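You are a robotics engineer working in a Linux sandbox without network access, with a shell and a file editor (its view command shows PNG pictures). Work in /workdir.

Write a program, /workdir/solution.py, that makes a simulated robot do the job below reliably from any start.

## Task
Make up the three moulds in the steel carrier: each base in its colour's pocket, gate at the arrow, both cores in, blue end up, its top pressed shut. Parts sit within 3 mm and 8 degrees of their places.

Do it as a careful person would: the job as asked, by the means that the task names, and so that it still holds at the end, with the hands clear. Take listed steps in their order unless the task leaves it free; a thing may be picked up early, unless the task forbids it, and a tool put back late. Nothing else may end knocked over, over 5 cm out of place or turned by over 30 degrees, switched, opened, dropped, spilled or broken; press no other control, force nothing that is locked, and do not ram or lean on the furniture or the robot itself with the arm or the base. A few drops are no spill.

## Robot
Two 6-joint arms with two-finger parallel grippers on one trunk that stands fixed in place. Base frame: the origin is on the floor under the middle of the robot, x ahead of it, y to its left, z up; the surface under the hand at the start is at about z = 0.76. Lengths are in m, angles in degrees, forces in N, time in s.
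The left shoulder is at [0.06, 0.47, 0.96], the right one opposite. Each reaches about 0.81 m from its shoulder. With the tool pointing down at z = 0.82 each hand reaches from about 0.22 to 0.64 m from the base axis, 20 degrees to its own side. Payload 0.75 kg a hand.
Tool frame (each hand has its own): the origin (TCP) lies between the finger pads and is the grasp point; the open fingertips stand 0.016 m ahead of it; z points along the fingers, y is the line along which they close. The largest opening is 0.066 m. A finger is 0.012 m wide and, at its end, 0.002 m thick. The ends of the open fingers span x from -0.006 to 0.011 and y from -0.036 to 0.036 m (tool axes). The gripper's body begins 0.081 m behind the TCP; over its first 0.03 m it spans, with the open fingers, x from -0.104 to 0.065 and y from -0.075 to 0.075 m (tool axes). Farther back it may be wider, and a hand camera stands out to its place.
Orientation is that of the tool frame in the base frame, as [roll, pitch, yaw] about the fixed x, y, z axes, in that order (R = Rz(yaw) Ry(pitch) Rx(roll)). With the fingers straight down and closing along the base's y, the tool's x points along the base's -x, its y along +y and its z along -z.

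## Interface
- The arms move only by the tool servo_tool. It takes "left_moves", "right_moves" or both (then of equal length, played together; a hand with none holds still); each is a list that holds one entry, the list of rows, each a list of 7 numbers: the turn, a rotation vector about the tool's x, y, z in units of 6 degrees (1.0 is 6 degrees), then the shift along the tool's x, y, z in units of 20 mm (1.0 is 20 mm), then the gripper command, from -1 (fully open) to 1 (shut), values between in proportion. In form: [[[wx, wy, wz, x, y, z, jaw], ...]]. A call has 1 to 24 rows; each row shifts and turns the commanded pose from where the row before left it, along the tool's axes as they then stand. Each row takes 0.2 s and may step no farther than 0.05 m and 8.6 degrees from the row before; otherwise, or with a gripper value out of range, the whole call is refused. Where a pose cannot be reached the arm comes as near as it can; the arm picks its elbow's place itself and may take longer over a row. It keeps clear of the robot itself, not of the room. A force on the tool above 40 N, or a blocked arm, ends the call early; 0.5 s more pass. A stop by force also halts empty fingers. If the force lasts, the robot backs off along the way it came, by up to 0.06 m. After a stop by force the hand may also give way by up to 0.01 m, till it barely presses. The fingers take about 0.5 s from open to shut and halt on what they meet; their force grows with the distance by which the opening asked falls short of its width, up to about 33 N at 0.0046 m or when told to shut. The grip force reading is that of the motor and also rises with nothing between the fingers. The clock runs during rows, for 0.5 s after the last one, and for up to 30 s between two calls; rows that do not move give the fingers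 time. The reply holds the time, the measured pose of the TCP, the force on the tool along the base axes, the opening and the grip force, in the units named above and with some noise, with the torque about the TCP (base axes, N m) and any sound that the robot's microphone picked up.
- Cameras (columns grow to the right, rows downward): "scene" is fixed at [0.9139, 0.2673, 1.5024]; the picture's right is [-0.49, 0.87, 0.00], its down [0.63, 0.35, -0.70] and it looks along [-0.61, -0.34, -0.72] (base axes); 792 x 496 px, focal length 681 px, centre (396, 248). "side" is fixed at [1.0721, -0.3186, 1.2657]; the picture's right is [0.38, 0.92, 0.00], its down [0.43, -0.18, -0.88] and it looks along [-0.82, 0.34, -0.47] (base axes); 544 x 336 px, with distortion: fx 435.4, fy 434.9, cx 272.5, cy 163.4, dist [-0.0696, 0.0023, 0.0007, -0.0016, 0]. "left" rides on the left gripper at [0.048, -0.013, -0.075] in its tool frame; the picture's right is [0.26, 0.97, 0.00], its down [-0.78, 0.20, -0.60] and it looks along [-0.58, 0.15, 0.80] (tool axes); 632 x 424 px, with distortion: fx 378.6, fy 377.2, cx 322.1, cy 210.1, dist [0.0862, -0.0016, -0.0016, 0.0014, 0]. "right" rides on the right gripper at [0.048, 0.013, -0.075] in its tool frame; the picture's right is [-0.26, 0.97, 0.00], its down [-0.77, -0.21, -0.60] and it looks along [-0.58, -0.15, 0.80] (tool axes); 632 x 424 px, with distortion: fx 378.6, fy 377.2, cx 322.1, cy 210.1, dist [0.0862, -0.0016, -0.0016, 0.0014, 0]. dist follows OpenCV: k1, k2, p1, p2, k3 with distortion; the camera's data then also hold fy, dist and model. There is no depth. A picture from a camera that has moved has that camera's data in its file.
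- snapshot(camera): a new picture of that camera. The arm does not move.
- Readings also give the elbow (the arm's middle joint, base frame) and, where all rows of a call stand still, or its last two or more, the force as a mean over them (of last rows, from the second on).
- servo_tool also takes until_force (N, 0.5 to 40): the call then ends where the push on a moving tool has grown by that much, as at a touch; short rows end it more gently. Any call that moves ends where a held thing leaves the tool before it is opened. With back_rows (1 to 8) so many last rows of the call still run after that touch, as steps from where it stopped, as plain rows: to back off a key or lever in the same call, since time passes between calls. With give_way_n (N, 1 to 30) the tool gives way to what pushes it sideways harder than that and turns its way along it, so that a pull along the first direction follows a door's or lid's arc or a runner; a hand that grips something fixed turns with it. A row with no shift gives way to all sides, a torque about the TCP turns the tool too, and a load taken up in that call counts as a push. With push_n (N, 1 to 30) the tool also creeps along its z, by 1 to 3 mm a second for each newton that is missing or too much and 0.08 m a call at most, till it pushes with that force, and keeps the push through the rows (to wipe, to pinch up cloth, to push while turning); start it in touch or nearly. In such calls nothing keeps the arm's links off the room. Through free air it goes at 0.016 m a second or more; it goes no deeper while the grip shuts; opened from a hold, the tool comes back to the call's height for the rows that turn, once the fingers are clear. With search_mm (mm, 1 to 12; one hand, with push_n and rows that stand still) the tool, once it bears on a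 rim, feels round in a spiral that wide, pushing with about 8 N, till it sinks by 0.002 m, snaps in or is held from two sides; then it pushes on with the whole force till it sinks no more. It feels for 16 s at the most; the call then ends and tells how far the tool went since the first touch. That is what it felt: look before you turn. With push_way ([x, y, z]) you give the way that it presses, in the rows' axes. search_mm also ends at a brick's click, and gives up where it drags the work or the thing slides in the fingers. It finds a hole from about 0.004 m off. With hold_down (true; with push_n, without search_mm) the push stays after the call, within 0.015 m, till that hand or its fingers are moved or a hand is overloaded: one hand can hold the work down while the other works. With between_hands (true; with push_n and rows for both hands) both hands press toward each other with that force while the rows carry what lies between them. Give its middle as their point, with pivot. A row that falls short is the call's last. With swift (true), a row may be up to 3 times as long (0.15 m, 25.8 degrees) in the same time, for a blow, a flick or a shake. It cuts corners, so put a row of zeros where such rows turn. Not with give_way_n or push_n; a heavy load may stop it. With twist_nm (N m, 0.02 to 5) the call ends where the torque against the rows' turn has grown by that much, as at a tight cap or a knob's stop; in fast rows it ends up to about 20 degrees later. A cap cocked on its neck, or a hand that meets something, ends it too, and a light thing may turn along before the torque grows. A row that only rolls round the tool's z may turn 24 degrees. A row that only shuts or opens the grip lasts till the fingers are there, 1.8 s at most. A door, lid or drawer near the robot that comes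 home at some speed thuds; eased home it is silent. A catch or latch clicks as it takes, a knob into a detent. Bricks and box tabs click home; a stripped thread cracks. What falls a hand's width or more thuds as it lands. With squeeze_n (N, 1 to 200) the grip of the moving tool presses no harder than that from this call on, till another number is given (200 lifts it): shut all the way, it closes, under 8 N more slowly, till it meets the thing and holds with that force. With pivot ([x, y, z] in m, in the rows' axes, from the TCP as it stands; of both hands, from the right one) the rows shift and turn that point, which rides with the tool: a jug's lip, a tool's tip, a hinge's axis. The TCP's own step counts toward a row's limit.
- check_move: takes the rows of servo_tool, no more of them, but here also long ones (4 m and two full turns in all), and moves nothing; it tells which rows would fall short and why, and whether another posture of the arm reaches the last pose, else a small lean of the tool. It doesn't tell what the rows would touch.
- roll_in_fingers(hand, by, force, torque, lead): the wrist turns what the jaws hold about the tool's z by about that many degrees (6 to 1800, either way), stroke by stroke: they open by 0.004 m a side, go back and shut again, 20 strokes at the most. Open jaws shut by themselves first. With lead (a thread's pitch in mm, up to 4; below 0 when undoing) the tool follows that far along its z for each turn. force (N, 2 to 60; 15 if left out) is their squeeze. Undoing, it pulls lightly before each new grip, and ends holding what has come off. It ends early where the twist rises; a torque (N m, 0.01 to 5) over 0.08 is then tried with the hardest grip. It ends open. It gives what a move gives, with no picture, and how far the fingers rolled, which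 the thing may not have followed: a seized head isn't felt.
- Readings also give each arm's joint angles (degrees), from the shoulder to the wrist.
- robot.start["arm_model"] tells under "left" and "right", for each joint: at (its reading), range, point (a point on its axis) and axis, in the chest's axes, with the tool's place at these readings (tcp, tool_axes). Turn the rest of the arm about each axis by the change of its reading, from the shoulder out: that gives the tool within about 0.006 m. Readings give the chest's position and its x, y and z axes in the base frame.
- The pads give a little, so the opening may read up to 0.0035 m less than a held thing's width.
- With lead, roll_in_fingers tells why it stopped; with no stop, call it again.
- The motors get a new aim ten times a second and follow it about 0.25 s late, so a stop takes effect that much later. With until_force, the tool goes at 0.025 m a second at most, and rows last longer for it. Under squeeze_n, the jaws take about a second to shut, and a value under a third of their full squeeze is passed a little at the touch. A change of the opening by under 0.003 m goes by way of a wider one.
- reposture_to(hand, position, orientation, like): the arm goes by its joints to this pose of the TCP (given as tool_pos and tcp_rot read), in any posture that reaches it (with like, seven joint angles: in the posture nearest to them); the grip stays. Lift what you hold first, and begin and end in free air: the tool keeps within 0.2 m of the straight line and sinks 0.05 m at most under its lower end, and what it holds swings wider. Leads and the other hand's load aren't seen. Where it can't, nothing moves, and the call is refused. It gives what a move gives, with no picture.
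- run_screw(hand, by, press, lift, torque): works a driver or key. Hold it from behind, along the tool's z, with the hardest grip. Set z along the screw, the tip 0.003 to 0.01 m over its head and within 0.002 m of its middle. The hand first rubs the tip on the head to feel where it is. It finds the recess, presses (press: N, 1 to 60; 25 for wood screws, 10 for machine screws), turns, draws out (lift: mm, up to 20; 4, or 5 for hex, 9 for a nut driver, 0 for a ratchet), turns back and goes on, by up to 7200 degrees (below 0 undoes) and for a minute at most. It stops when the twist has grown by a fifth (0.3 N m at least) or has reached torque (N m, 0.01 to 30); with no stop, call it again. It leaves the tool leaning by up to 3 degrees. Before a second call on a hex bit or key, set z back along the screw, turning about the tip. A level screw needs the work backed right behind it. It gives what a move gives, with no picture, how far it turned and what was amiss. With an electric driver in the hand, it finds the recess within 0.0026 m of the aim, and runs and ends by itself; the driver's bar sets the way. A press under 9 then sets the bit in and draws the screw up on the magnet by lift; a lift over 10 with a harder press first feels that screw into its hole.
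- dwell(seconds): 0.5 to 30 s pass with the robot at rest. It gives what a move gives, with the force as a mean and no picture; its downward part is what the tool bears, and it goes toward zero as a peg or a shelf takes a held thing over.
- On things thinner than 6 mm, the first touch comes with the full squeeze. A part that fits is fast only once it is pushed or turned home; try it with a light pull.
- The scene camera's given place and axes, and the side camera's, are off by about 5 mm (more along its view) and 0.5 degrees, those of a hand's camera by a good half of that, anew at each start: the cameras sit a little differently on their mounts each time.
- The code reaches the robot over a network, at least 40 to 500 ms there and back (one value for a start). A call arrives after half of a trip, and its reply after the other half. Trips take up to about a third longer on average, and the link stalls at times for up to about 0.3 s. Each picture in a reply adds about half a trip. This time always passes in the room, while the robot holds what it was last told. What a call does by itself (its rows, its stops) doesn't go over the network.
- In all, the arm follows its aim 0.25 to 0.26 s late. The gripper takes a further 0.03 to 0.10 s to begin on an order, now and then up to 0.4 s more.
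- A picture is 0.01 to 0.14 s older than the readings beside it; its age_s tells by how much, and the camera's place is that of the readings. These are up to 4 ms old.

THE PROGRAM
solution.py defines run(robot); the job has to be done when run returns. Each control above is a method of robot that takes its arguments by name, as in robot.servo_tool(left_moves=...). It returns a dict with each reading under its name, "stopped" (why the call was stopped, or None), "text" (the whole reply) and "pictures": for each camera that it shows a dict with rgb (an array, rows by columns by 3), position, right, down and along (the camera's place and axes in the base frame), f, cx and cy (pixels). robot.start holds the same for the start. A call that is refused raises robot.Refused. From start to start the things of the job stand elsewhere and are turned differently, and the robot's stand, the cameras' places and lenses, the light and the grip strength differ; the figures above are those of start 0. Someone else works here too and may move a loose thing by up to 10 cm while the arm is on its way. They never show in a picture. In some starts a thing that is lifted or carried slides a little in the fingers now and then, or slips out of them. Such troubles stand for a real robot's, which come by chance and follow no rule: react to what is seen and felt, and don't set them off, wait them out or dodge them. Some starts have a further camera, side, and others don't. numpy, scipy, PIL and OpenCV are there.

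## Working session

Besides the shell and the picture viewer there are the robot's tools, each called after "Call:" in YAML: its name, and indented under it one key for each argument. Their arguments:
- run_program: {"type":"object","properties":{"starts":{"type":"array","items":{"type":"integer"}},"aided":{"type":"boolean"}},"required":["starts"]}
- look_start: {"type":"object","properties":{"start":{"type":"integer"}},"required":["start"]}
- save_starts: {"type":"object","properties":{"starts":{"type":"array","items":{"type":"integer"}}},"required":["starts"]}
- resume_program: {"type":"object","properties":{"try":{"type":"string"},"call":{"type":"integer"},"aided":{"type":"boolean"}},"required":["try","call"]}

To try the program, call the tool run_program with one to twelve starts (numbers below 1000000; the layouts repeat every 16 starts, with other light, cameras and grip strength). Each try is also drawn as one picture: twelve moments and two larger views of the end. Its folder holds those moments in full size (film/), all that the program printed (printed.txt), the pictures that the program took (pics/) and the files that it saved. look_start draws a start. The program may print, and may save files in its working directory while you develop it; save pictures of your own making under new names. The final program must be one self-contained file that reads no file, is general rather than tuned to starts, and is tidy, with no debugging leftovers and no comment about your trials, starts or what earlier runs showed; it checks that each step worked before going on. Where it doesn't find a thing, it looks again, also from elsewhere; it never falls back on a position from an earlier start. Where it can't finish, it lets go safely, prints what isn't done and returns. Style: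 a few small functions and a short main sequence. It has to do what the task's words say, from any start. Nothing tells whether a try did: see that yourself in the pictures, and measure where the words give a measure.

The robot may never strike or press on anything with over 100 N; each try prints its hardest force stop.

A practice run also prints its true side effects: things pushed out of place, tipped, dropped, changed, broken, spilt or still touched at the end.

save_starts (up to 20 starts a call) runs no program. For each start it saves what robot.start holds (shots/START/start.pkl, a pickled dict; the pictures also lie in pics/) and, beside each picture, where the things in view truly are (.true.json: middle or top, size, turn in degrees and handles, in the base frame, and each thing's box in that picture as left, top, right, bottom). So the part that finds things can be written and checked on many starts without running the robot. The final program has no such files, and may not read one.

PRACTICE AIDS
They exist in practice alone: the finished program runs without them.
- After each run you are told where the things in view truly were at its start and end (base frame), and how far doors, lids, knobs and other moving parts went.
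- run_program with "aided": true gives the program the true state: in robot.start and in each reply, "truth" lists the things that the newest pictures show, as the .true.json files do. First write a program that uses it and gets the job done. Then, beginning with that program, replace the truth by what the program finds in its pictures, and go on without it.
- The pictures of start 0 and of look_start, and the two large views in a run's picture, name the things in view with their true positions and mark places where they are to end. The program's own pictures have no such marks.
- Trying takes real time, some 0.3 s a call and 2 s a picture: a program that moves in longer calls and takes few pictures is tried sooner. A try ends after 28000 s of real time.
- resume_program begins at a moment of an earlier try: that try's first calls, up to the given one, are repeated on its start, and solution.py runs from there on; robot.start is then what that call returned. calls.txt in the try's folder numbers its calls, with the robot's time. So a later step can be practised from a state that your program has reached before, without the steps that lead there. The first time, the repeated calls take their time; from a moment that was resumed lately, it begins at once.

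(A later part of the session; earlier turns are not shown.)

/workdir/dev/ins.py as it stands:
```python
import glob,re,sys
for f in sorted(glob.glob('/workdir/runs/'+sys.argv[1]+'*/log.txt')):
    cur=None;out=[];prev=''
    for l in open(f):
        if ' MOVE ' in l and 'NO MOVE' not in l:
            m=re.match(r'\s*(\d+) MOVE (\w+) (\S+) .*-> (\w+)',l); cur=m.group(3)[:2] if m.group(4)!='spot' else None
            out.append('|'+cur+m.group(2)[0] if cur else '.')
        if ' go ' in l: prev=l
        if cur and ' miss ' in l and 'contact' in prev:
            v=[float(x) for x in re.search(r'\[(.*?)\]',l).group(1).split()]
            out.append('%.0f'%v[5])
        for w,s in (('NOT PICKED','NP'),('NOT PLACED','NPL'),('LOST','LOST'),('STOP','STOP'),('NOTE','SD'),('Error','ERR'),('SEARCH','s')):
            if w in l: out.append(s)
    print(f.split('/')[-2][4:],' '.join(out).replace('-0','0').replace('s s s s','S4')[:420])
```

Call:
run_program:
  starts: [98,99,100,101,102,103,104,105,106,107]
  aided: true

```text
start 98: the program ran to its end; ended at 1227 s after 750 calls; force stops 0; side effects: none; picture: runs/021_start98/film.png
truly, at the start (base frame, m): steel mould carrier middle [0.407, 0.102, 0.767], turned 83.0 degrees; pink mould base middle [0.267, 0.152, 0.774], turned -74.0 degrees; broad blue-tipped core middle [0.447, -0.074, 0.781], turned -95.0 degrees; narrow blue-tipped core middle [0.351, -0.055, 0.776], turned 48.0 degrees; brown mould base middle [0.289, 0.067, 0.774], turned -84.0 degrees; broad blue-tipped core middle [0.444, -0.114, 0.781], turned -95.0 degrees; narrow blue-tipped core middle [0.344, -0.145, 0.776], turned 98.0 degrees; purple mould base middle [0.27, 0.252, 0.774], turned 79.0 degrees; broad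 blue-tipped core middle [0.39, -0.234, 0.776], turned 48.0 degrees; narrow blue-tipped core middle [0.347, -0.197, 0.776], turned 174.0 degrees; pink mould top middle [0.286, -0.214, 0.77], turned 1.0 degrees; brown mould top middle [0.277, -0.031, 0.77], turned -81.0 degrees; purple mould top middle [0.264, -0.112, 0.77], turned -99.0 degrees; bench scale tare button middle [0.534, -0.225, 0.779], slid to -0.0 (shut 0.0, open 0.002); rubber stamp middle [0.54, -0.34, 0.796], turned -84.0 degrees; core stand middle [0.424, -0.112, 0.767], turned -95.0 degrees
truly, at the end (base frame, m): steel mould carrier middle [0.407, 0.103, 0.767], turned 83.0 degrees; pink mould base middle [0.401, 0.029, 0.78], turned 83.0 degrees; broad blue-tipped core middle [0.413, 0.177, 0.79], turned -97.0 degrees; narrow blue-tipped core middle [0.433, 0.174, 0.79], turned -97.0 degrees; brown mould base middle [0.41, 0.102, 0.78], turned 83.0 degrees; broad blue-tipped core middle [0.396, 0.03, 0.79], turned -97.0 degrees; narrow blue-tipped core middle [0.425, 0.1, 0.79], turned 84.0 degrees; purple mould base middle [0.419, 0.176, 0.78], turned 83.0 degrees; broad blue-tipped core middle [0.404, 0.103, 0.79], turned -97.0 degrees; narrow blue-tipped core middle [0.417, 0.027, 0.79], turned -97.0 degrees; pink mould top middle [0.401, 0.029, 0.802], turned 83.0 degrees; brown mould top middle [0.41, 0.102, 0.802], turned 84.0 degrees; purple mould top middle [0.419, 0.176, 0.802], turned 83.0 degrees; power switch middle [0.495, 0.472, 0.964], turned to 90.0 degrees (shut 0.0, open 90.0); emergency stop middle [0.505, 0.463, 1.057], slid to 0.0 (shut 0.0, open 0.007); rubber stamp middle [0.54, -0.34, 0.796], turned -84.0 degrees
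truly, parts that move: bench scale tare button slides from 0 (shut) to 2 (open) mm: -0 at the start, -0 to -0 on the way, -0 at the end; power switch turns from 0 (shut) to 90 (open) degrees: 90 at the start, 90 to 90 on the way, 90 at the end; emergency stop slides from 0 (shut) to 7 (open) mm: 0 at the start, 0 to 0 on the way, 0 at the end
All three moulds are made up.
seated 12 cpu 85

start 99: the program ran to its end; ended at 1050 s after 743 calls; force stops 0; side effects: none; picture: runs/021_start99/film.png
truly, at the start (base frame, m): steel mould carrier middle [0.422, 0.131, 0.767], turned -90.0 degrees; pink mould base middle [0.324, 0.158, 0.774], turned 165.0 degrees; broad blue-tipped core middle [0.426, -0.075, 0.781], turned -90.0 degrees; narrow blue-tipped core middle [0.386, -0.075, 0.781], turned -90.0 degrees; brown mould base middle [0.319, 0.01, 0.774], turned -77.0 degrees; broad blue-tipped core middle [0.471, -0.088, 0.776], turned -71.0 degrees; narrow blue-tipped core middle [0.317, -0.066, 0.776], turned -75.0 degrees; purple mould base middle [0.279, 0.327, 0.774], turned -62.0 degrees; broad blue-tipped core middle [0.414, -0.229, 0.776], turned -79.0 degrees; narrow blue-tipped core middle [0.455, -0.22, 0.776], turned 156.0 degrees; pink mould top middle [0.29, -0.233, 0.77], turned 121.0 degrees; brown mould top middle [0.239, -0.024, 0.77], turned 9.0 degrees; purple mould top middle [0.306, -0.146, 0.77], turned -81.0 degrees; core stand middle [0.406, -0.115, 0.767], turned -90.0 degrees; bench scale tare button middle [0.534, -0.225, 0.779], slid to -0.0 (shut 0.0, open 0.002); rubber stamp middle [0.54, -0.34, 0.796], turned -84.0 degrees
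truly, at the end (base frame, m): steel mould carrier middle [0.422, 0.131, 0.767], turned -90.0 degrees; pink mould base middle [0.418, 0.206, 0.78], turned -90.0 degrees; broad blue-tipped core middle [0.423, 0.13, 0.79], turned -90.0 degrees; narrow blue-tipped core middle [0.401, 0.057, 0.79], turned -91.0 degrees; brown mould base middle [0.417, 0.131, 0.78], turned -90.0 degrees; broad blue-tipped core middle [0.423, 0.057, 0.79], turned 89.0 degrees; narrow blue-tipped core middle [0.403, 0.206, 0.79], turned 89.0 degrees; purple mould base middle [0.416, 0.057, 0.78], turned -90.0 degrees; broad blue-tipped core middle [0.423, 0.206, 0.79], turned -90.0 degrees; narrow blue-tipped core middle [0.402, 0.131, 0.79], turned -90.0 degrees; pink mould top middle [0.418, 0.206, 0.802], turned -90.0 degrees; brown mould top middle [0.417, 0.131, 0.802], turned -90.0 degrees; purple mould top middle [0.416, 0.057, 0.802], turned -91.0 degrees; power switch middle [0.495, 0.472, 0.964], turned to 90.0 degrees (shut 0.0, open 90.0); emergency stop middle [0.505, 0.463, 1.057], slid to 0.0 (shut 0.0, open 0.007); zero key middle [0.543, 0.513, 0.963], slid to -0.0 (shut 0.0, open 0.002)
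truly, parts that move: bench scale tare button slides from 0 (shut) to 2 (open) mm: -0 at the start, -0 to -0 on the way, -0 at the end; power switch turns from 0 (shut) to 90 (open) degrees: 90 at the start, 90 to 90 on the way, 90 at the end; emergency stop slides from 0 (shut) to 7 (open) mm: 0 at the start, 0 to 0 on the way, 0 at the end; zero key slides from 0 (shut) to 2 (open) mm: -0 at the start, -0 to -0 on the way, -0 at the end
All three moulds are made up.
seated 12 cpu 78

start 100: the program ran to its end; ended at 958 s after 675 calls; force stops 0; side effects: none; picture: runs/021_start100/film.png
truly, at the start (base frame, m): steel mould carrier middle [0.455, 0.179, 0.767], turned -92.0 degrees; pink mould base middle [0.313, 0.22, 0.774], turned -86.0 degrees; broad blue-tipped core middle [0.476, -0.025, 0.781], turned -90.0 degrees; narrow blue-tipped core middle [0.49, 0.031, 0.776], turned -95.0 degrees; brown mould base middle [0.317, 0.113, 0.774], turned -10.0 degrees; broad blue-tipped core middle [0.519, -0.061, 0.776], turned -11.0 degrees; narrow blue-tipped core middle [0.436, -0.065, 0.781], turned -90.0 degrees; purple mould base middle [0.398, 0.368, 0.774], turned -94.0 degrees; broad blue-tipped core middle [0.442, -0.178, 0.776], turned 45.0 degrees; narrow blue-tipped core middle [0.373, -0.072, 0.776], turned -70.0 degrees; pink mould top middle [0.352, -0.176, 0.77], turned 42.0 degrees; brown mould top middle [0.328, 0.018, 0.77], turned -95.0 degrees; purple mould top middle [0.315, -0.086, 0.77], turned -95.0 degrees; core stand middle [0.456, -0.065, 0.767], turned -90.0 degrees; bench scale tare button middle [0.584, -0.175, 0.779], slid to -0.0 (shut 0.0, open 0.002); wax ring middle [0.591, 0.09, 0.767],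 turned -104.0 degrees
truly, at the end (base frame, m): steel mould carrier middle [0.455, 0.179, 0.767], turned -92.0 degrees; pink mould base middle [0.452, 0.254, 0.78], turned -92.0 degrees; broad blue-tipped core middle [0.458, 0.253, 0.79], turned 90.0 degrees; narrow blue-tipped core middle [0.433, 0.106, 0.79], turned -92.0 degrees; brown mould base middle [0.451, 0.18, 0.78], turned -92.0 degrees; broad blue-tipped core middle [0.453, 0.105, 0.79], turned -92.0 degrees; narrow blue-tipped core middle [0.437, 0.254, 0.79], turned -92.0 degrees; purple mould base middle [0.447, 0.106, 0.78], turned -92.0 degrees; broad blue-tipped core middle [0.457, 0.179, 0.79], turned -92.0 degrees; narrow blue-tipped core middle [0.436, 0.18, 0.79], turned -92.0 degrees; pink mould top middle [0.452, 0.254, 0.802], turned -92.0 degrees; brown mould top middle [0.451, 0.18, 0.802], turned -93.0 degrees; purple mould top middle [0.447, 0.106, 0.802], turned -92.0 degrees; power switch middle [0.545, 0.522, 0.964], turned to 90.0 degrees (shut 0.0, open 90.0); emergency stop middle [0.555, 0.513, 1.057], slid to 0.0 (shut 0.0, open 0.007); rubber stamp middle [0.59, -0.29, 0.796], turned -84.0 degrees
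truly, parts that move: bench scale tare button slides from 0 (shut) to 2 (open) mm: -0 at the start, -0 to -0 on the way, -0 at the end; power switch turns from 0 (shut) to 90 (open) degrees: 90 at the start, 90 to 90 on the way, 90 at the end; emergency stop slides from 0 (shut) to 7 (open) mm: 0 at the start, 0 to 0 on the way, 0 at the end
All three moulds are made up.
seated 12 cpu 78

start 101: the program ran to its end; ended at 1298 s after 782 calls; force stops 0; side effects: none; picture: runs/021_start101/film.png
truly, at the start (base frame, m): steel mould carrier middle [0.457, 0.038, 0.767], turned -98.0 degrees; pink mould base middle [0.326, 0.109, 0.774], turned 87.0 degrees; broad blue-tipped core middle [0.476, -0.125, 0.781], turned -90.0 degrees; narrow blue-tipped core middle [0.377, -0.133, 0.776], turned -147.0 degrees; brown mould base middle [0.332, 0.025, 0.774], turned -101.0 degrees; broad blue-tipped core middle [0.519, -0.126, 0.776], turned 107.0 degrees; narrow blue-tipped core middle [0.436, -0.165, 0.781], turned -90.0 degrees; purple mould base middle [0.375, 0.222, 0.774], turned 128.0 degrees; broad blue-tipped core middle [0.519, -0.205, 0.776], turned 167.0 degrees; narrow blue-tipped core middle [0.39, -0.196, 0.776], turned 29.0 degrees; pink mould top middle [0.416, -0.317, 0.77], turned 60.0 degrees; brown mould top middle [0.341, -0.067, 0.77], turned -18.0 degrees; purple mould top middle [0.316, -0.18, 0.77], turned -87.0 degrees; core stand middle [0.456, -0.165, 0.767], turned -90.0 degrees; wax ring middle [0.596, 0.031, 0.767], turned -82.0 degrees; wax ring middle [0.591, -0.01, 0.767], turned -104.0 degrees
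truly, at the end (base frame, m): steel mould carrier middle [0.457, 0.038, 0.767], turned -98.0 degrees; pink mould base middle [0.462, 0.112, 0.78], turned -98.0 degrees; broad blue-tipped core middle [0.448, -0.035, 0.79], turned -99.0 degrees; narrow blue-tipped core middle [0.448, 0.114, 0.79], turned -98.0 degrees; brown mould base middle [0.452, 0.038, 0.78], turned -98.0 degrees; broad blue-tipped core middle [0.458, 0.037, 0.79], turned -98.0 degrees; narrow blue-tipped core middle [0.437, 0.04, 0.79], turned -98.0 degrees; purple mould base middle [0.443, -0.034, 0.78], turned -98.0 degrees; broad blue-tipped core middle [0.468, 0.111, 0.79], turned -98.0 degrees; narrow blue-tipped core middle [0.428, -0.032, 0.79], turned -98.0 degrees; pink mould top middle [0.462, 0.112, 0.802], turned -97.0 degrees; brown mould top middle [0.452, 0.038, 0.802], turned -98.0 degrees; purple mould top middle [0.443, -0.034, 0.802], turned -98.0 degrees; core stand middle [0.455, -0.166, 0.767], turned -90.0 degrees; bench scale tare button middle [0.584, -0.275, 0.779], slid to -0.0 (shut 0.0, open 0.002); rubber stamp middle [0.59, -0.39, 0.796], turned -84.0 degrees
truly, parts that move: bench scale tare button slides from 0 (shut) to 2 (open) mm: -0 at the start, -0 to -0 on the way, -0 at the end
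All three moulds are made up.
seated 12 cpu 77

start 102: the program ran to its end; ended at 1607 s after 955 calls; force stops 0; side effects: none; picture: runs/021_start102/film.png
truly, at the start (base frame, m): steel mould carrier middle [0.45, 0.081, 0.767], turned -85.0 degrees; pink mould base middle [0.335, 0.168, 0.774], turned -95.0 degrees; broad blue-tipped core middle [0.476, -0.075, 0.781], turned -90.0 degrees; narrow blue-tipped core middle [0.396, -0.08, 0.776], turned 153.0 degrees; brown mould base middle [0.325, 0.072, 0.774], turned -94.0 degrees; broad blue-tipped core middle [0.513, -0.126, 0.776], turned 27.0 degrees; narrow blue-tipped core middle [0.436, -0.115, 0.781], turned -90.0 degrees; purple mould base middle [0.431, 0.307, 0.774], turned -73.0 degrees; broad blue-tipped core middle [0.489, -0.239, 0.776], turned -118.0 degrees; narrow blue-tipped core middle [0.38, -0.179, 0.776], turned 54.0 degrees; pink mould top middle [0.351, -0.261, 0.77], turned -88.0 degrees; brown mould top middle [0.323, -0.012, 0.77], turned -76.0 degrees; purple mould top middle [0.313, -0.096, 0.77], turned -92.0 degrees; core stand middle [0.456, -0.115, 0.767], turned -90.0 degrees; bench scale tare button middle [0.584, -0.225, 0.779], slid to -0.0 (shut 0.0, open 0.002); rubber stamp middle [0.59, -0.34, 0.796], turned -84.0 degrees
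truly, at the end (base frame, m): steel mould carrier middle [0.45, 0.08, 0.767], turned -85.0 degrees; pink mould base middle [0.439, 0.154, 0.78], turned -85.0 degrees; broad blue-tipped core middle [0.459, 0.006, 0.79], turned -85.0 degrees; narrow blue-tipped core middle [0.431, 0.08, 0.79], turned 95.0 degrees; brown mould base middle [0.446, 0.08, 0.78], turned -85.0 degrees; broad blue-tipped core middle [0.452, 0.081, 0.79], turned -84.0 degrees; narrow blue-tipped core middle [0.438, 0.004, 0.79], turned -83.0 degrees; purple mould base middle [0.452, 0.005, 0.78], turned -85.0 degrees; broad blue-tipped core middle [0.445, 0.154, 0.79], turned -85.0 degrees; narrow blue-tipped core middle [0.424, 0.153, 0.79], turned 95.0 degrees; pink mould top middle [0.439, 0.154, 0.802], turned -84.0 degrees; brown mould top middle [0.446, 0.08, 0.802], turned -85.0 degrees; purple mould top middle [0.452, 0.005, 0.802], turned -83.0 degrees; power switch middle [0.545, 0.472, 0.964], turned to 90.0 degrees (shut 0.0, open 90.0); emergency stop middle [0.555, 0.463, 1.057], slid to 0.0 (shut 0.0, open 0.007); core stand middle [0.455, -0.116, 0.767], turned -90.0 degrees
truly, parts that move: bench scale tare button slides from 0 (shut) to 2 (open) mm: -0 at the start, -0 to -0 on the way, -0 at the end; power switch turns from 0 (shut) to 90 (open) degrees: 90 at the start, 90 to 90 on the way, 90 at the end; emergency stop slides from 0 (shut) to 7 (open) mm: 0 at the start, 0 to 0 on the way, 0 at the end
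All three moulds are made up.
seated 12 cpu 92

start 103: the program ran to its end; ended at 1078 s after 661 calls; force stops 0; side effects: none; picture: runs/021_start103/film.png
truly, at the start (base frame, m): steel mould carrier middle [0.442, 0.149, 0.767], turned -93.0 degrees; pink mould base middle [0.329, 0.234, 0.774], turned -106.0 degrees; broad blue-tipped core middle [0.46, 0.006, 0.776], turned 101.0 degrees; narrow blue-tipped core middle [0.436, -0.025, 0.781], turned -90.0 degrees; brown mould base middle [0.318, 0.109, 0.774], turned -97.0 degrees; broad blue-tipped core middle [0.52, -0.068, 0.776], turned -150.0 degrees; narrow blue-tipped core middle [0.436, -0.065, 0.781], turned -90.0 degrees; purple mould base middle [0.36, 0.328, 0.774], turned 74.0 degrees; broad blue-tipped core middle [0.497, -0.163, 0.776], turned -154.0 degrees; narrow blue-tipped core middle [0.321, -0.166, 0.776], turned 67.0 degrees; pink mould top middle [0.373, -0.237, 0.77], turned -178.0 degrees; brown mould top middle [0.331, 0.027, 0.77], turned -92.0 degrees; purple mould top middle [0.312, -0.09, 0.77], turned -89.0 degrees; core stand middle [0.456, -0.065, 0.767], turned -90.0 degrees; bench scale tare button middle [0.584, -0.175, 0.779], slid to -0.0 (shut 0.0, open 0.002); rubber stamp middle [0.59, -0.29, 0.796], turned -84.0 degrees
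truly, at the end (base frame, m): steel mould carrier middle [0.442, 0.149, 0.767], turned -93.0 degrees; pink mould base middle [0.441, 0.222, 0.78], turned -93.0 degrees; broad blue-tipped core middle [0.445, 0.147, 0.79], turned 87.0 degrees; narrow blue-tipped core middle [0.426, 0.222, 0.79], turned 88.0 degrees; brown mould base middle [0.438, 0.148, 0.78], turned -93.0 degrees; broad blue-tipped core middle [0.44, 0.074, 0.79], turned -91.0 degrees; narrow blue-tipped core middle [0.419, 0.075, 0.79], turned -92.0 degrees; purple mould base middle [0.434, 0.075, 0.78], turned -93.0 degrees; broad blue-tipped core middle [0.447, 0.221, 0.79], turned -93.0 degrees; narrow blue-tipped core middle [0.424, 0.149, 0.79], turned -93.0 degrees; pink mould top middle [0.441, 0.222, 0.802], turned -93.0 degrees; brown mould top middle [0.438, 0.148, 0.802], turned -93.0 degrees; purple mould top middle [0.434, 0.075, 0.802], turned -93.0 degrees; power switch middle [0.545, 0.522, 0.964], turned to 90.0 degrees (shut 0.0, open 90.0); emergency stop middle [0.555, 0.513, 1.057], slid to 0.0 (shut 0.0, open 0.007); rubber stamp middle [0.59, -0.29, 0.796], turned -84.0 degrees
truly, parts that move: bench scale tare button slides from 0 (shut) to 2 (open) mm: -0 at the start, -0 to -0 on the way, -0 at the end; power switch turns from 0 (shut) to 90 (open) degrees: 90 at the start, 90 to 90 on the way, 90 at the end; emergency stop slides from 0 (shut) to 7 (open) mm: 0 at the start, 0 to 0 on the way, 0 at the end
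All three moulds are made up.
seated 12 cpu 76

start 104: the program ran to its end; ended at 1277 s after 812 calls; force stops 0; side effects: none; picture: runs/021_start104/film.png
truly, at the start (base frame, m): steel mould carrier middle [0.451, 0.136, 0.767], turned -89.0 degrees; pink mould base middle [0.326, 0.21, 0.774], turned 167.0 degrees; broad blue-tipped core middle [0.476, -0.025, 0.781], turned -90.0 degrees; narrow blue-tipped core middle [0.436, -0.025, 0.781], turned -90.0 degrees; brown mould base middle [0.325, 0.119, 0.774], turned 72.0 degrees; broad blue-tipped core middle [0.514, -0.015, 0.776], turned 125.0 degrees; narrow blue-tipped core middle [0.436, -0.065, 0.781], turned -90.0 degrees; purple mould base middle [0.303, 0.349, 0.774], turned -90.0 degrees; broad blue-tipped core middle [0.514, -0.148, 0.776], turned 57.0 degrees; narrow blue-tipped core middle [0.31, -0.106, 0.776], turned -49.0 degrees; pink mould top middle [0.43, -0.233, 0.77], turned -15.0 degrees; brown mould top middle [0.326, 0.034, 0.77], turned -78.0 degrees; purple mould top middle [0.333, -0.049, 0.77], turned -94.0 degrees; talc tin lid middle [0.595, 0.25, 0.778], turned -90.0 degrees; wax ring middle [0.596, 0.131, 0.767], turned -82.0 degrees; wax ring middle [0.591, 0.09, 0.767], turned -104.0 degrees
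truly, at the end (base frame, m): steel mould carrier middle [0.451, 0.137, 0.767], turned -89.0 degrees; pink mould base middle [0.445, 0.211, 0.78], turned -89.0 degrees; broad blue-tipped core middle [0.453, 0.137, 0.79], turned -89.0 degrees; narrow blue-tipped core middle [0.43, 0.21, 0.79], turned 91.0 degrees; brown mould base middle [0.447, 0.137, 0.78], turned -89.0 degrees; broad blue-tipped core middle [0.454, 0.064, 0.79], turned -89.0 degrees; narrow blue-tipped core middle [0.432, 0.137, 0.79], turned -89.0 degrees; purple mould base middle [0.448, 0.063, 0.78], turned -89.0 degrees; broad blue-tipped core middle [0.451, 0.211, 0.79], turned 91.0 degrees; narrow blue-tipped core middle [0.433, 0.063, 0.79], turned -89.0 degrees; pink mould top middle [0.445, 0.211, 0.802], turned -89.0 degrees; brown mould top middle [0.447, 0.137, 0.802], turned -89.0 degrees; purple mould top middle [0.448, 0.063, 0.802], turned -89.0 degrees; rubber stamp middle [0.59, -0.29, 0.796], turned -84.0 degrees; talc tin lid middle [0.595, 0.25, 0.778], turned -90.0 degrees; core stand middle [0.454, -0.063, 0.767], turned -89.0 degrees
truly, parts that move: bench scale tare button slides from 0 (shut) to 2 (open) mm: -0 at the start, -0 to -0 on the way, -0 at the end
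All three moulds are made up.
seated 12 cpu 84

start 105: the program ran to its end; ended at 1329 s after 837 calls; force stops 0; side effects: none; picture: runs/021_start105/film.png
truly, at the start (base frame, m): steel mould carrier middle [0.458, 0.16, 0.767], turned -83.0 degrees; pink mould base middle [0.309, 0.207, 0.774], turned -6.0 degrees; broad blue-tipped core middle [0.516, 0.001, 0.776], turned -131.0 degrees; narrow blue-tipped core middle [0.388, -0.076, 0.776], turned -59.0 degrees; brown mould base middle [0.326, 0.102, 0.774], turned -34.0 degrees; broad blue-tipped core middle [0.508, -0.058, 0.776], turned -122.0 degrees; narrow blue-tipped core middle [0.436, -0.065, 0.781], turned -90.0 degrees; purple mould base middle [0.345, 0.378, 0.774], turned -24.0 degrees; broad blue-tipped core middle [0.533, -0.098, 0.769], turned 86.0 degrees; narrow blue-tipped core middle [0.39, -0.108, 0.776], turned 73.0 degrees; pink mould top middle [0.404, -0.195, 0.77], turned -95.0 degrees; brown mould top middle [0.344, 0.006, 0.77], turned -90.0 degrees; purple mould top middle [0.326, -0.098, 0.77], turned 167.0 degrees; core stand middle [0.456, -0.065, 0.767], turned -90.0 degrees; bench scale tare button middle [0.584, -0.175, 0.779], slid to -0.0 (shut 0.0, open 0.002); rubber stamp middle [0.59, -0.29, 0.796], turned -84.0 degrees
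truly, at the end (base frame, m): steel mould carrier middle [0.459, 0.16, 0.767], turned -83.0 degrees; pink mould base middle [0.445, 0.234, 0.78], turned -83.0 degrees; broad blue-tipped core middle [0.461, 0.161, 0.79], turned -83.0 degrees; narrow blue-tipped core middle [0.43, 0.232, 0.79], turned 97.0 degrees; brown mould base middle [0.455, 0.161, 0.78], turned -83.0 degrees; broad blue-tipped core middle [0.451, 0.235, 0.79], turned -83.0 degrees; narrow blue-tipped core middle [0.45, 0.085, 0.79], turned -83.0 degrees; purple mould base middle [0.464, 0.087, 0.78], turned -83.0 degrees; broad blue-tipped core middle [0.471, 0.088, 0.79], turned 97.0 degrees; narrow blue-tipped core middle [0.44, 0.158, 0.79], turned -83.0 degrees; pink mould top middle [0.445, 0.234, 0.802], turned -83.0 degrees; brown mould top middle [0.455, 0.161, 0.802], turned -84.0 degrees; purple mould top middle [0.464, 0.087, 0.802], turned -83.0 degrees; rubber stamp middle [0.59, -0.29, 0.796], turned -84.0 degrees; talc tin lid middle [0.595, 0.25, 0.778], turned -90.0 degrees; core stand middle [0.455, -0.065, 0.767], turned -90.0 degrees
truly, parts that move: bench scale tare button slides from 0 (shut) to 2 (open) mm: -0 at the start, -0 to -0 on the way, -0 at the end; power switch turns from 0 (shut) to 90 (open) degrees: 90 at the start, 90 to 90 on the way, 90 at the end
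All three moulds are made up.
seated 12 cpu 134

start 106: the program ran to its end; ended at 1233 s after 804 calls; force stops 0; side effects: none; picture: runs/021_start106/film.png
truly, at the start (base frame, m): steel mould carrier middle [0.391, 0.107, 0.767], turned -90.0 degrees; pink mould base middle [0.272, 0.204, 0.774], turned -77.0 degrees; broad blue-tipped core middle [0.452, -0.059, 0.781], turned -97.0 degrees; narrow blue-tipped core middle [0.412, -0.054, 0.781], turned -97.0 degrees; brown mould base middle [0.278, 0.066, 0.774], turned 77.0 degrees; broad blue-tipped core middle [0.447, -0.098, 0.781], turned -97.0 degrees; narrow blue-tipped core middle [0.407, -0.094, 0.781], turned -97.0 degrees; purple mould base middle [0.342, 0.283, 0.774], turned -96.0 degrees; broad blue-tipped core middle [0.461, -0.241, 0.776], turned -112.0 degrees; narrow blue-tipped core middle [0.319, -0.18, 0.776], turned 2.0 degrees; pink mould top middle [0.337, -0.256, 0.77], turned -27.0 degrees; brown mould top middle [0.275, -0.023, 0.77], turned -92.0 degrees; purple mould top middle [0.306, -0.105, 0.77], turned -106.0 degrees; talc tin lid middle [0.545, 0.2, 0.778], turned -90.0 degrees; wax ring middle [0.546, 0.081, 0.767], turned -82.0 degrees; wax ring middle [0.541, 0.04, 0.767], turned -104.0 degrees
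truly, at the end (base frame, m): steel mould carrier middle [0.391, 0.107, 0.767], turned -90.0 degrees; pink mould base middle [0.386, 0.181, 0.78], turned -90.0 degrees; broad blue-tipped core middle [0.393, 0.181, 0.79], turned -90.0 degrees; narrow blue-tipped core middle [0.371, 0.034, 0.79], turned -90.0 degrees; brown mould base middle [0.386, 0.108, 0.78], turned -90.0 degrees; broad blue-tipped core middle [0.392, 0.034, 0.79], turned -90.0 degrees; narrow blue-tipped core middle [0.371, 0.108, 0.79], turned 90.0 degrees; purple mould base middle [0.386, 0.034, 0.78], turned -90.0 degrees; broad blue-tipped core middle [0.392, 0.108, 0.79], turned 90.0 degrees; narrow blue-tipped core middle [0.371, 0.181, 0.79], turned 91.0 degrees; pink mould top middle [0.386, 0.181, 0.802], turned -89.0 degrees; brown mould top middle [0.386, 0.108, 0.802], turned -90.0 degrees; purple mould top middle [0.386, 0.034, 0.802], turned -90.0 degrees; rubber stamp middle [0.54, -0.34, 0.796], turned -84.0 degrees; bench scale tare button middle [0.534, -0.225, 0.779], slid to -0.0 (shut 0.0, open 0.002); core stand middle [0.425, -0.099, 0.767], turned -97.0 degrees
truly, parts that move: bench scale tare button slides from 0 (shut) to 2 (open) mm: -0 at the start, -0 to -0 on the way, -0 at the end
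All three moulds are made up.
seated 12 cpu 89

start 107: the program ran to its end; ended at 1485 s after 991 calls; force stops 0; side effects: none; picture: runs/021_start107/film.png
truly, at the start (base frame, m): steel mould carrier middle [0.411, 0.083, 0.767], turned -92.0 degrees; pink mould base middle [0.311, 0.181, 0.774], turned -1.0 degrees; broad blue-tipped core middle [0.469, -0.093, 0.776], turned -104.0 degrees; narrow blue-tipped core middle [0.386, -0.075, 0.781], turned -90.0 degrees; brown mould base middle [0.275, 0.057, 0.774], turned -92.0 degrees; broad blue-tipped core middle [0.426, -0.115, 0.781], turned -90.0 degrees; narrow blue-tipped core middle [0.386, -0.115, 0.781], turned -90.0 degrees; purple mould base middle [0.322, 0.282, 0.774], turned -64.0 degrees; broad blue-tipped core middle [0.47, -0.221, 0.776], turned 145.0 degrees; narrow blue-tipped core middle [0.419, -0.191, 0.766], turned 161.0 degrees; pink mould top middle [0.29, -0.202, 0.77], turned 145.0 degrees; brown mould top middle [0.287, -0.014, 0.77], turned -76.0 degrees; purple mould top middle [0.288, -0.107, 0.77], turned -106.0 degrees; wax ring middle [0.546, 0.081, 0.767], turned -82.0 degrees; wax ring middle [0.541, 0.04, 0.767], turned -104.0 degrees; talc tin lid middle [0.545, 0.2, 0.778], turned -90.0 degrees
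truly, at the end (base frame, m): steel mould carrier middle [0.411, 0.083, 0.767], turned -92.0 degrees; pink mould base middle [0.409, 0.157, 0.78], turned -92.0 degrees; broad blue-tipped core middle [0.415, 0.158, 0.79], turned -91.0 degrees; narrow blue-tipped core middle [0.394, 0.158, 0.79], turned 88.0 degrees; brown mould base middle [0.407, 0.082, 0.78], turned -92.0 degrees; broad blue-tipped core middle [0.41, 0.008, 0.79], turned -92.0 degrees; narrow blue-tipped core middle [0.389, 0.009, 0.79], turned -91.0 degrees; purple mould base middle [0.404, 0.009, 0.78], turned -92.0 degrees; broad blue-tipped core middle [0.413, 0.082, 0.79], turned -92.0 degrees; pink mould top middle [0.409, 0.157, 0.802], turned -92.0 degrees; brown mould top middle [0.407, 0.082, 0.803], turned -92.0 degrees; purple mould top middle [0.404, 0.009, 0.802], turned -92.0 degrees; power switch middle [0.495, 0.472, 0.964], turned to 90.0 degrees (shut 0.0, open 90.0); emergency stop middle [0.505, 0.463, 1.057], slid to 0.0 (shut 0.0, open 0.007); zero key middle [0.543, 0.513, 0.963], slid to -0.0 (shut 0.0, open 0.002); heat key middle [0.547, 0.51, 0.989], slid to -0.0 (shut 0.0, open 0.002)
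truly, parts that move: power switch turns from 0 (shut) to 90 (open) degrees: 90 at the start, 90 to 90 on the way, 90 at the end; emergency stop slides from 0 (shut) to 7 (open) mm: 0 at the start, 0 to 0 on the way, 0 at the end; zero key slides from 0 (shut) to 2 (open) mm: -0 at the start, -0 to -0 on the way, -0 at the end; bench scale tare button slides from 0 (shut) to 2 (open) mm: -0 at the start, -0 to -0 on the way, -0 at the end; heat key slides from 0 (shut) to 2 (open) mm: -0 at the start, -0 to -0 on the way, -0 at the end
Not done: brown top not pressed shut
seated 12 cpu 121
```

```bash
cd /workdir; python3 dev/ins.py 021; for f in runs/021*/log.txt; do echo -n "${f:9:8} "; grep PRESS $f | sed 's/.*PRESS \(..\)[a-z]* \(..\)[a-z]* \(.\)[a-z]* gap \([-0-9.]*\).* z \([0-9]*\) rel.*/\1\2\3:\4:\5/' | tr '\n' ' '; echo; done
```

```text
start100 s s |bal 1 |bal 0 |bal 1 |nal 0 |nal 0 |brl 16 -1 . |nal 18 0 . |brl 1 . |brl 5 4 3 |tol 1 |tol 0 . LOST NP s . |tol 0
start101 s |bal -1 |bal LOST NP s |bal 0 |bal 0 |brr 1 |nar 0 |nar 0 . |nal 16 1 . |brl 1 . |brl 0 |tor 2 1 . |tol 0 . |tol 0
start102 |bal 0 |bal 6 7 0 |bal 0 |nar 0 |brr 0 |nal 15 1 . |brl 15 0 . |nal 15 0 . |brl 15 7 1 |tol 0 |tor 11 10 6 11 10 1 . |tol 0 S4 S4 s
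start103 |bal 0 |bal LOST NP s |bal 2 2 |bal 1 |nal 1 |brl 18 1 |nal 0 . |nal 1 . |brl 1 . |brl 1 |tol 1 |tol 0 . |tol 2
start104 s |bal 1 |bal -1 |bal 0 |nal -1 |nal 19 1 |brl 0 . |nal 1 . |brl 16 1 . |brl 0 |tol 1 |tol 0 . |tol 0 S4 s s
start105 s s s |bal 7 0 |bal 0 |bal 8 0 |nal 16 14 0 |brl 0 |nal 6 5 0 . |nal 1 . |brl 16 0 . . NPL s |brl 0 |tol 1 |tol LOST NP S4 s . |tol 1 . |tol -1
start106 |bal 8 6 8 0 |bal STOP SD NPL s |bal 0 |bal 1 |nar 17 0 |brr -1 . |nal 13 -1 . |brl -1 . |brl 0 . |nal 0 |tol 0 |tor 0 . |tol 1
start107 |bal 0 |bal 1 |bal 6 1 |nar 0 |brr 1 |nal 16 16 16 14 5 -1 |brr 0 . |brl 1 . |nal 16 15 15 15 10 10 16 15 14 0 |tol 1 |tor 2 . |tol STOP SD NPL s |tol 0 S4 S4 S4 S4 s s
start98 |bal 0 |bal 1 |bal 6 0 |brr 18 17 1 |nal -1 . |brl 1 . |brl 1 . |nal 1 . |nal 1 |tol 1 |tor 11 11 11 2 2 |tol 0
start99 |bal 1 |bal 1 |bal 0 |nal 16 15 15 -1 |nar 0 . |brl 18 1 |brl 0 . |nal 1 . |brl 1 |tol 0 . |tol 2 . |tol 0
start100 babrT:0.00:20 bapiT:0.00:20 bapuT:0.00:20 tobrT:0.01:42 topuF:1.22:43 topiT:0.31:42 topuT:0.14:42 
start101 bapiT:0.00:20 babrT:0.00:20 bapuT:0.00:20 topuT:0.10:42 topiT:0.33:42 tobrT:0.59:42 
start102 bapiT:0.00:20 babrT:0.00:20 bapuT:0.00:20 tobrT:0.14:42 topuF:1.77:43 topiT:0.15:42 topuF:1.32:43 topuF:1.59:43 topuF:1.40:43 topuT:0.16:42 
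start103 babrT:0.00:20 bapiT:0.00:20 bapuT:0.00:20 tobrT:-0.13:42 topuT:0.10:42 topiT:0.25:42 
start104 babrT:0.00:20 bapiT:0.00:20 bapuT:0.00:20 tobrT:0.04:42 topuF:1.30:43 topiT:-0.22:42 topuF:1.22:43 topuF:1.32:43 topuT:0.18:42 
start105 babrT:0.00:20 bapiT:0.00:20 bapuT:0.00:20 tobrF:1.31:43 topuT:0.22:42 topiT:0.05:42 tobrT:0.53:42 
start106 babrT:0.00:20 bapiT:0.00:20 bapuT:0.00:20 tobrT:0.25:42 topuT:0.33:42 topiT:0.35:42 
start107 bapiT:0.00:20 babrT:0.00:20 bapuT:0.00:20 tobrF:1.32:43 topuT:0.11:42 topiT:0.11:42 tobrF:1.52:43 tobrF:1.32:43 tobrF:1.32:43 tobrF:1.21:43 tobrF:1.23:43 tobrF:1.22:43 
start98/ babrT:0.00:20 bapuT:0.00:20 bapiT:0.00:20 tobrT:-0.06:42 topiT:-0.01:42 topuT:0.00:42 
start99/ bapiT:0.00:20 babrT:0.00:20 bapuT:0.00:20 tobrT:0.37:42 topiF:1.36:43 topuT:0.05:42 topiT:0.25:42 
```

```bash
cd /workdir; grep "PRESS top\|PLACED top" runs/021_start107/log.txt runs/021_start102/log.txt runs/021_start104/log.txt -h | cut -c1-190; awk '$1+0>=1195 && $1+0<=1250' runs/021_start107/log.txt | cut -c1-150 | head -60
```

```text
 747   PLACED top/br [ 405.1   81.5   43.1] y-92 t0 s0.99 in brown [-0.1 -0.  -0.1 -0.   0.1  0.4] TRUE tilt 0 yaw -92.0 z 43 rel [ 0.  0.] est [ 0.1  0. ] z 43.1
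 804   PLACED top/pu [ 402.2    8.4   44.1] y-92 t0 s0.99 in purple [ 0.1  0.  -0.1  0.   0.2  0.5] TRUE tilt 0 yaw -92.0 z 42 rel [ 0.  0.] est [ 0.2 -0.1] z 44.1
 839   PLACED top/pi [ 291.9   23.7   10.3] y-61 t0 s0.98 [ 0.2 -0.1 -0.6  1.2  1.6  0.3] TRUE tilt 0 yaw -61.0 z 10
 868   NOT PLACED top/pi [ 291.8   23.5   40.6] y-61 t0 s0.00 [   0.1   -0.    31.4  136.8 -110.2   -2.7] TRUE tilt 0 yaw -61.0 z 10 rel [-116. -131.] est [-115.1 -132.6] z 40.6
 911   PLACED top/pi [ 407.2  156.3   42.4] y-92 t0 s1.00 in pink [-0.   0.  -0.  -0.  -0.   0.1] TRUE tilt 0 yaw -92.0 z 42 rel [ 0.  0.] est [ 0.  0.] z 42.4
 932   PRESS top brown False gap 1.32  0.97 [-0.   0.  -0.1  0.2  0.1  0.9] TRUE tilt 0 yaw -92.0 z 43 rel [ 0.  0.] est [ 0.1 -0.2] z 43.4
 998   PRESS top purple True gap 0.11  0.99 [ 0.1 -0.  -0.1  0.   0.4  0.8] TRUE tilt 0 yaw -92.0 z 42 rel [ 0.  0.] est [ 0.3 -0. ] z 43.8
1025   PRESS top pink True gap 0.11  0.98 [-0.  -0.   0.2  0.   0.1  0.1] TRUE tilt 0 yaw -92.0 z 42 rel [ 0.  0.] est [ 0. -0.] z 42.4
1040   PRESS top brown False gap 1.52  0.97 [-0.   0.  -0.   0.3  0.3  1.1] TRUE tilt 0 yaw -92.0 z 43 rel [ 0.  0.] est [ 0.3 -0.3] z 43.6
1132   PRESS top brown False gap 1.32  0.97 [-0.   0.   0.   0.3  0.4  1. ] TRUE tilt 0 yaw -92.0 z 43 rel [ 0.  0.] est [ 0.4 -0.3] z 43.6
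1203   PRESS top brown False gap 1.32  0.97 [-0.   0.   0.2  0.3  0.5  1. ] TRUE tilt 0 yaw -92.0 z 43 rel [ 0.  0.] est [ 0.5 -0.3] z 43.5
1275   PRESS top brown False gap 1.21  0.97 [-0.   0.  -0.   0.2  0.5  0.9] TRUE tilt 0 yaw -92.0 z 43 rel [ 0.  0.] est [ 0.4 -0.2] z 43.6
1352   PRESS top brown False gap 1.23  0.97 [-0.   0.   0.   0.2  0.4  1. ] TRUE tilt 0 yaw -92.0 z 43 rel [ 0. -1.] est [ 0.4 -0.3] z 43.7
1428   PRESS top brown False gap 1.22  0.97 [-0.   0.   0.   0.2  0.6  1. ] TRUE tilt 0 yaw -92.0 z 43 rel [ 1.  0.] est [ 0.5 -0.2] z 43.5
 962   PLACED top/br [ 443.9   79.    42. ] y-85 t0 s0.99 in brown [-0. -0.  0.  0.  0.  0.] TRUE tilt 0 yaw -85.0 z 42 rel [ 0.  0.] est [ 0. -0.] z 42.0
1068   PLACED top/pu [ 450.5    6.5   43.5] y-83 t0 s0.99 in purple [-0.   0.1  0.8  0.   0.1  0.8] TRUE tilt 0 yaw -83.0 z 43 rel [-1.  0.] est [ 0.1 -0. ] z 43.5
1113   PLACED top/pi [336.  -18.3  10.5] y60 t0 s1.00 [-0.3 -0.   0.4  0.8 -2.   0.5] TRUE tilt 0 yaw 60.0 z 10
1183   PLACED top/pi [ 436.4  152.5   42.7] y-84 t0 s1.00 in pink [-0.   0.   0.   0.  -0.2  0.2] TRUE tilt 0 yaw -84.0 z 42 rel [ 0.  0.] est [-0.2 -0.1] z 42.7
1210   PRESS top brown True gap 0.14  0.98 [ 0.   0.  -0.2  0.2 -0.1  0.1] TRUE tilt 0 yaw -85.0 z 42 rel [ 0.  0.] est [-0.1 -0.2] z 42.5
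1244   PRESS top purple False gap 1.77  0.96 [ 0.1  0.   0.9  0.3 -0.   0.9] TRUE tilt 0 yaw -83.0 z 43 rel [ 1.  0.] est [ 0.  -0.3] z 43.4
1309   PRESS top pink True gap 0.15  1.00 [ 0.   0.   0.   0.  -0.2  0.1] TRUE tilt 0 yaw -84.0 z 42 rel [ 0.  0.] est [-0.2 -0.1] z 42.2
1343   PRESS top purple False gap 1.32  1.00 [ 0.   0.   0.4  0.2 -0.1  0.7] TRUE tilt 0 yaw -82.0 z 43 rel [ 0.  0.] est [-0.  -0.2] z 43.8
1433   PRESS top purple False gap 1.59  0.97 [ 0.   0.   0.3  0.1  0.4  0.9] TRUE tilt 0 yaw -82.0 z 43 rel [ 0.  0.] est [ 0.4 -0. ] z 43.5
1521   PRESS top purple False gap 1.40  0.96 [ 0.   0.   0.3  0.1  0.4  1. ] TRUE tilt 0 yaw -82.0 z 43 rel [ 0.  0.] est [ 0.4 -0.1] z 43.2
1601   PRESS top purple True gap 0.16  1.00 [-0.  -0.   0.   0.2  0.   0.5] TRUE tilt 0 yaw -83.0 z 42 rel [ 0.  0.] est [ 0.  -0.2] z 42.9
 848   PLACED top/br [ 442.8  137.2   42.1] y-89 t0 s0.99 in brown [-0.1 -0.  -0.2 -0.1  0.   0.5] TRUE tilt 0 yaw -89.0 z 43 rel [-1.  0.] est [ 0.   0.1] z 42.1
 908   PLACED top/pu [ 444.3   63.8   42.6] y-89 t0 s1.00 in purple [-0.1 -0.   0.1 -0.  -0.   0.2] TRUE tilt 0 yaw -89.0 z 43 rel [ 0.  0.] est [ 0.  0.] z 42.6
 957   PLACED top/pi [ 334.1   28.1   10.4] y120 t0 s1.00 [-0.1  0.1 -0.2  0.8 -2.9  0.4] TRUE tilt 0 yaw 120.0 z 10
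1019   PLACED top/pi [ 441.1  210.9   42.6] y-89 t0 s1.00 in pink [-0.   0.   0.   0.  -0.2  0.2] TRUE tilt 0 yaw -89.0 z 43 rel [ 0.  0.] est [-0.2 -0. ] z 42.6
1045   PRESS top brown True gap 0.04  0.99 [ 0.   0.1 -0.2 -0.1 -0.2 -0.1] TRUE tilt 0 yaw -89.0 z 42 rel [ 0.  0.] est [-0.2  0.1] z 42.1
1063   PRESS top purple False gap 1.30  0.99 [-0.  -0.   0.2 -0.  -0.   0.4] TRUE tilt 0 yaw -89.0 z 43 rel [ 0.  0.] est [-0.  0.] z 42.9
1106   PRESS top pink True gap -0.22  0.99 [ 0.   0.  -0.  -0.  -0.2  0.2] TRUE tilt 0 yaw -89.0 z 42 rel [ 0.  0.] est [-0.2  0. ] z 41.9
1124   PRESS top purple False gap 1.22  0.99 [-0.1 -0.  -0.  -0.   0.3  0.5] TRUE tilt 0 yaw -89.0 z 43 rel [ 0.  0.] est [ 0.3  0.1] z 42.8
1196   PRESS top purple False gap 1.32  0.99 [-0.1 -0.   0.   0.3 -0.   0.7] TRUE tilt 0 yaw -89.0 z 43 rel [ 0.  0.] est [ 0.  -0.3] z 42.7
1266   PRESS top purple True gap 0.18  0.99 [-0.  -0.  -0.1  0.1 -0.2 -0. ] TRUE tilt 0 yaw -89.0 z 42 rel [ 0.  0.] est [-0.2 -0.1] z 41.7
1196     push 8 tip [ 400.8   82.7   52.1] moved [ 0.1 -0.1  0.  -0.  -0.   0.1] F [ 6.  -5.6  9.1] M [ 0.   1.2 -0.5] dq [ 0.1 -0.3 -0.4 -0.2  0.6  0
1197     push 16 tip [ 400.6   82.7   52. ] moved [ 0.1  0.2 -0.   0.   0.2  0.1] F [ 8.7 -7.2 14.7] M [ 0.2  0.6 -0.1] dq [ 0.   0.8 -0.1 -0.2  1.   
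1198     push 24 tip [ 400.4   82.9   51.9] moved [ 0.  -0.  -0.1 -0.2  0.2  0.1] F [ 8.5 -7.7 19.1] M [-1.9  0.1 -0.1] dq [ 0.   1.7  0.3 -0.2  1.1  
1199     push 28 tip [ 400.2   83.    51.9] moved [ 0.1 -0.  -0.  -0.1  0.2  0. ] F [ 4.5 -3.9 21.1] M [-3.2 -2.1  0. ] dq [ 0.1  2.3  0.4 -0.3  1.3  
1200     push 28 tip [ 400.1   83.2   51.9] moved [-0.1  0.   0.  -0.2  0.1 -0. ] F [ 4.9 -4.1 20.7] M [-3.3 -1.8 -0.2] dq [ 0.1  2.3  0.5 -0.2  1.2  
1202     go l z109.0 err [ 0.4  1.  -2. ] 0.1 F [-0.4  0.5 -3.8] w0.0 
1203     jaw 66.0 -> 66.0 F0
1203   look 198 cast 0.90[-0.5  0.6  0.1] babr 0.97[-0.8  0.8  0.1] brbl 0.95[-0.8  0.8  0.1] nabl 0.96[-0.8  0.8  0.1] tobr 0.97[-0.8  0.8  0.2]
1203   PRESS top brown False gap 1.32  0.97 [-0.   0.   0.2  0.3  0.5  1. ] TRUE tilt 0 yaw -92.0 z 43 rel [ 0.  0.] est [ 0.5 -0.3] z 43.5
1218     go l z111.5 err [-0.5  0.9 -1.5] 0.3 F [-6.1  5.  -1.4] w66.0 
1218   look 199 cast 0.86[ 0.4 -0.1 -0.1] babr 0.99[ 0.2 -0.  -0.1] brbl 0.95[ 0.2  0.  -0.1] nabl 0.96[ 0.2 -0.1 -0.1] tobr 0.99[-0.   0.  -0.2]
1218     identify top/br [ 403.9   82.1   43.3] y-92 t0 s0.99 in brown same
1220     go l z78.3 err [-0.7 -0.  -2.8] 0.3 F [ 7.9 -8.  -0.8] w55.9 
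1220   look 200 cast 0.96[ 0.1  0.   0.1] babr 0.97[ 0.  -0.   0.1] brbl 0.95[ 0.  -0.   0.1] nabl 0.96[ 0.  -0.   0.1] tobr 0.97[ 0.1 -0.   0.1]
1222     go l z69.5 err [-0.9  0.2 -2.3] 0.5 F [ 1.1 -1.4  2.1] w55.9 
1223     go l z61.2 err [-0.   0.3 -1.1] 0.4 F [ 0.5 -0.7  2.5] w55.9 
1224     go l z56.4 err [ 0.2 -0.  -0.8] 0.3 F [ 1.7 -2.   2.6] w55.9 
1225     jaw 0.0 -> 45.6 F21
1225   picked
1226     go l z60.4 err [ 0.1 -0.1 -0.6] 0.4 F [-1.3  2.  -4.5] w45.6 contact
1228     go l z53.8 err [ 0.5 -0.   1.3] 0.1 F [ 0.3 -1.5 13.3] w45.6 contact
1229     go l z51.5 err [ 0.6 -0.3  3.5] 0.1 F [  0.1   0.9  14. ] w45.6 contact
1230     jaw 55.8 -> 55.5 F0
1232     go l z85.3 err [-0.9 -1.  -0.1] 0.2 F [ 0.3 -1.4 -2.7] w55.5 
1233     go l z100.3 err [-0.3 -0.2  0.3] 0.1 F [-8.7  7.4 -0.1] w66.0 
1233   look 201 cast 0.90[ 0.2 -0.5  0. ] babr 0.95[ 0.2 -0.7  0.1] brbl 0.95[ 0.2 -0.7  0.1] nabl 0.96[ 0.2 -0.8  0.1] tobr 0.98[ 0.4 -0.8  0.4]
1233 SEARCH [] 0.340 -0.100 0.19
1243     go l z220.0 err [-1.1 -0.7  0.6] 0.3 F [ 3.8 -4.2  2.3] w66.0 
1245     go r z190.0 err [-0.9 -1.4 -1. ] 0.4 F [-3.9 -6.6 -2.3] w66.0 
1245   look 202 cast 0.74[-0.4  0.  -0.3]
1245 SEARCH [] 0.340 0.000 0.19
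1249     go r z190.0 err [-1.1  0.  -0.9] 0.4 F [-4.7 -9.1 -2.5] w66.0 
1249   look 203 cast 0.89[ 0.1 -0.1  0. ]
1249 SEARCH [] 0.340 0.100 0.19
```

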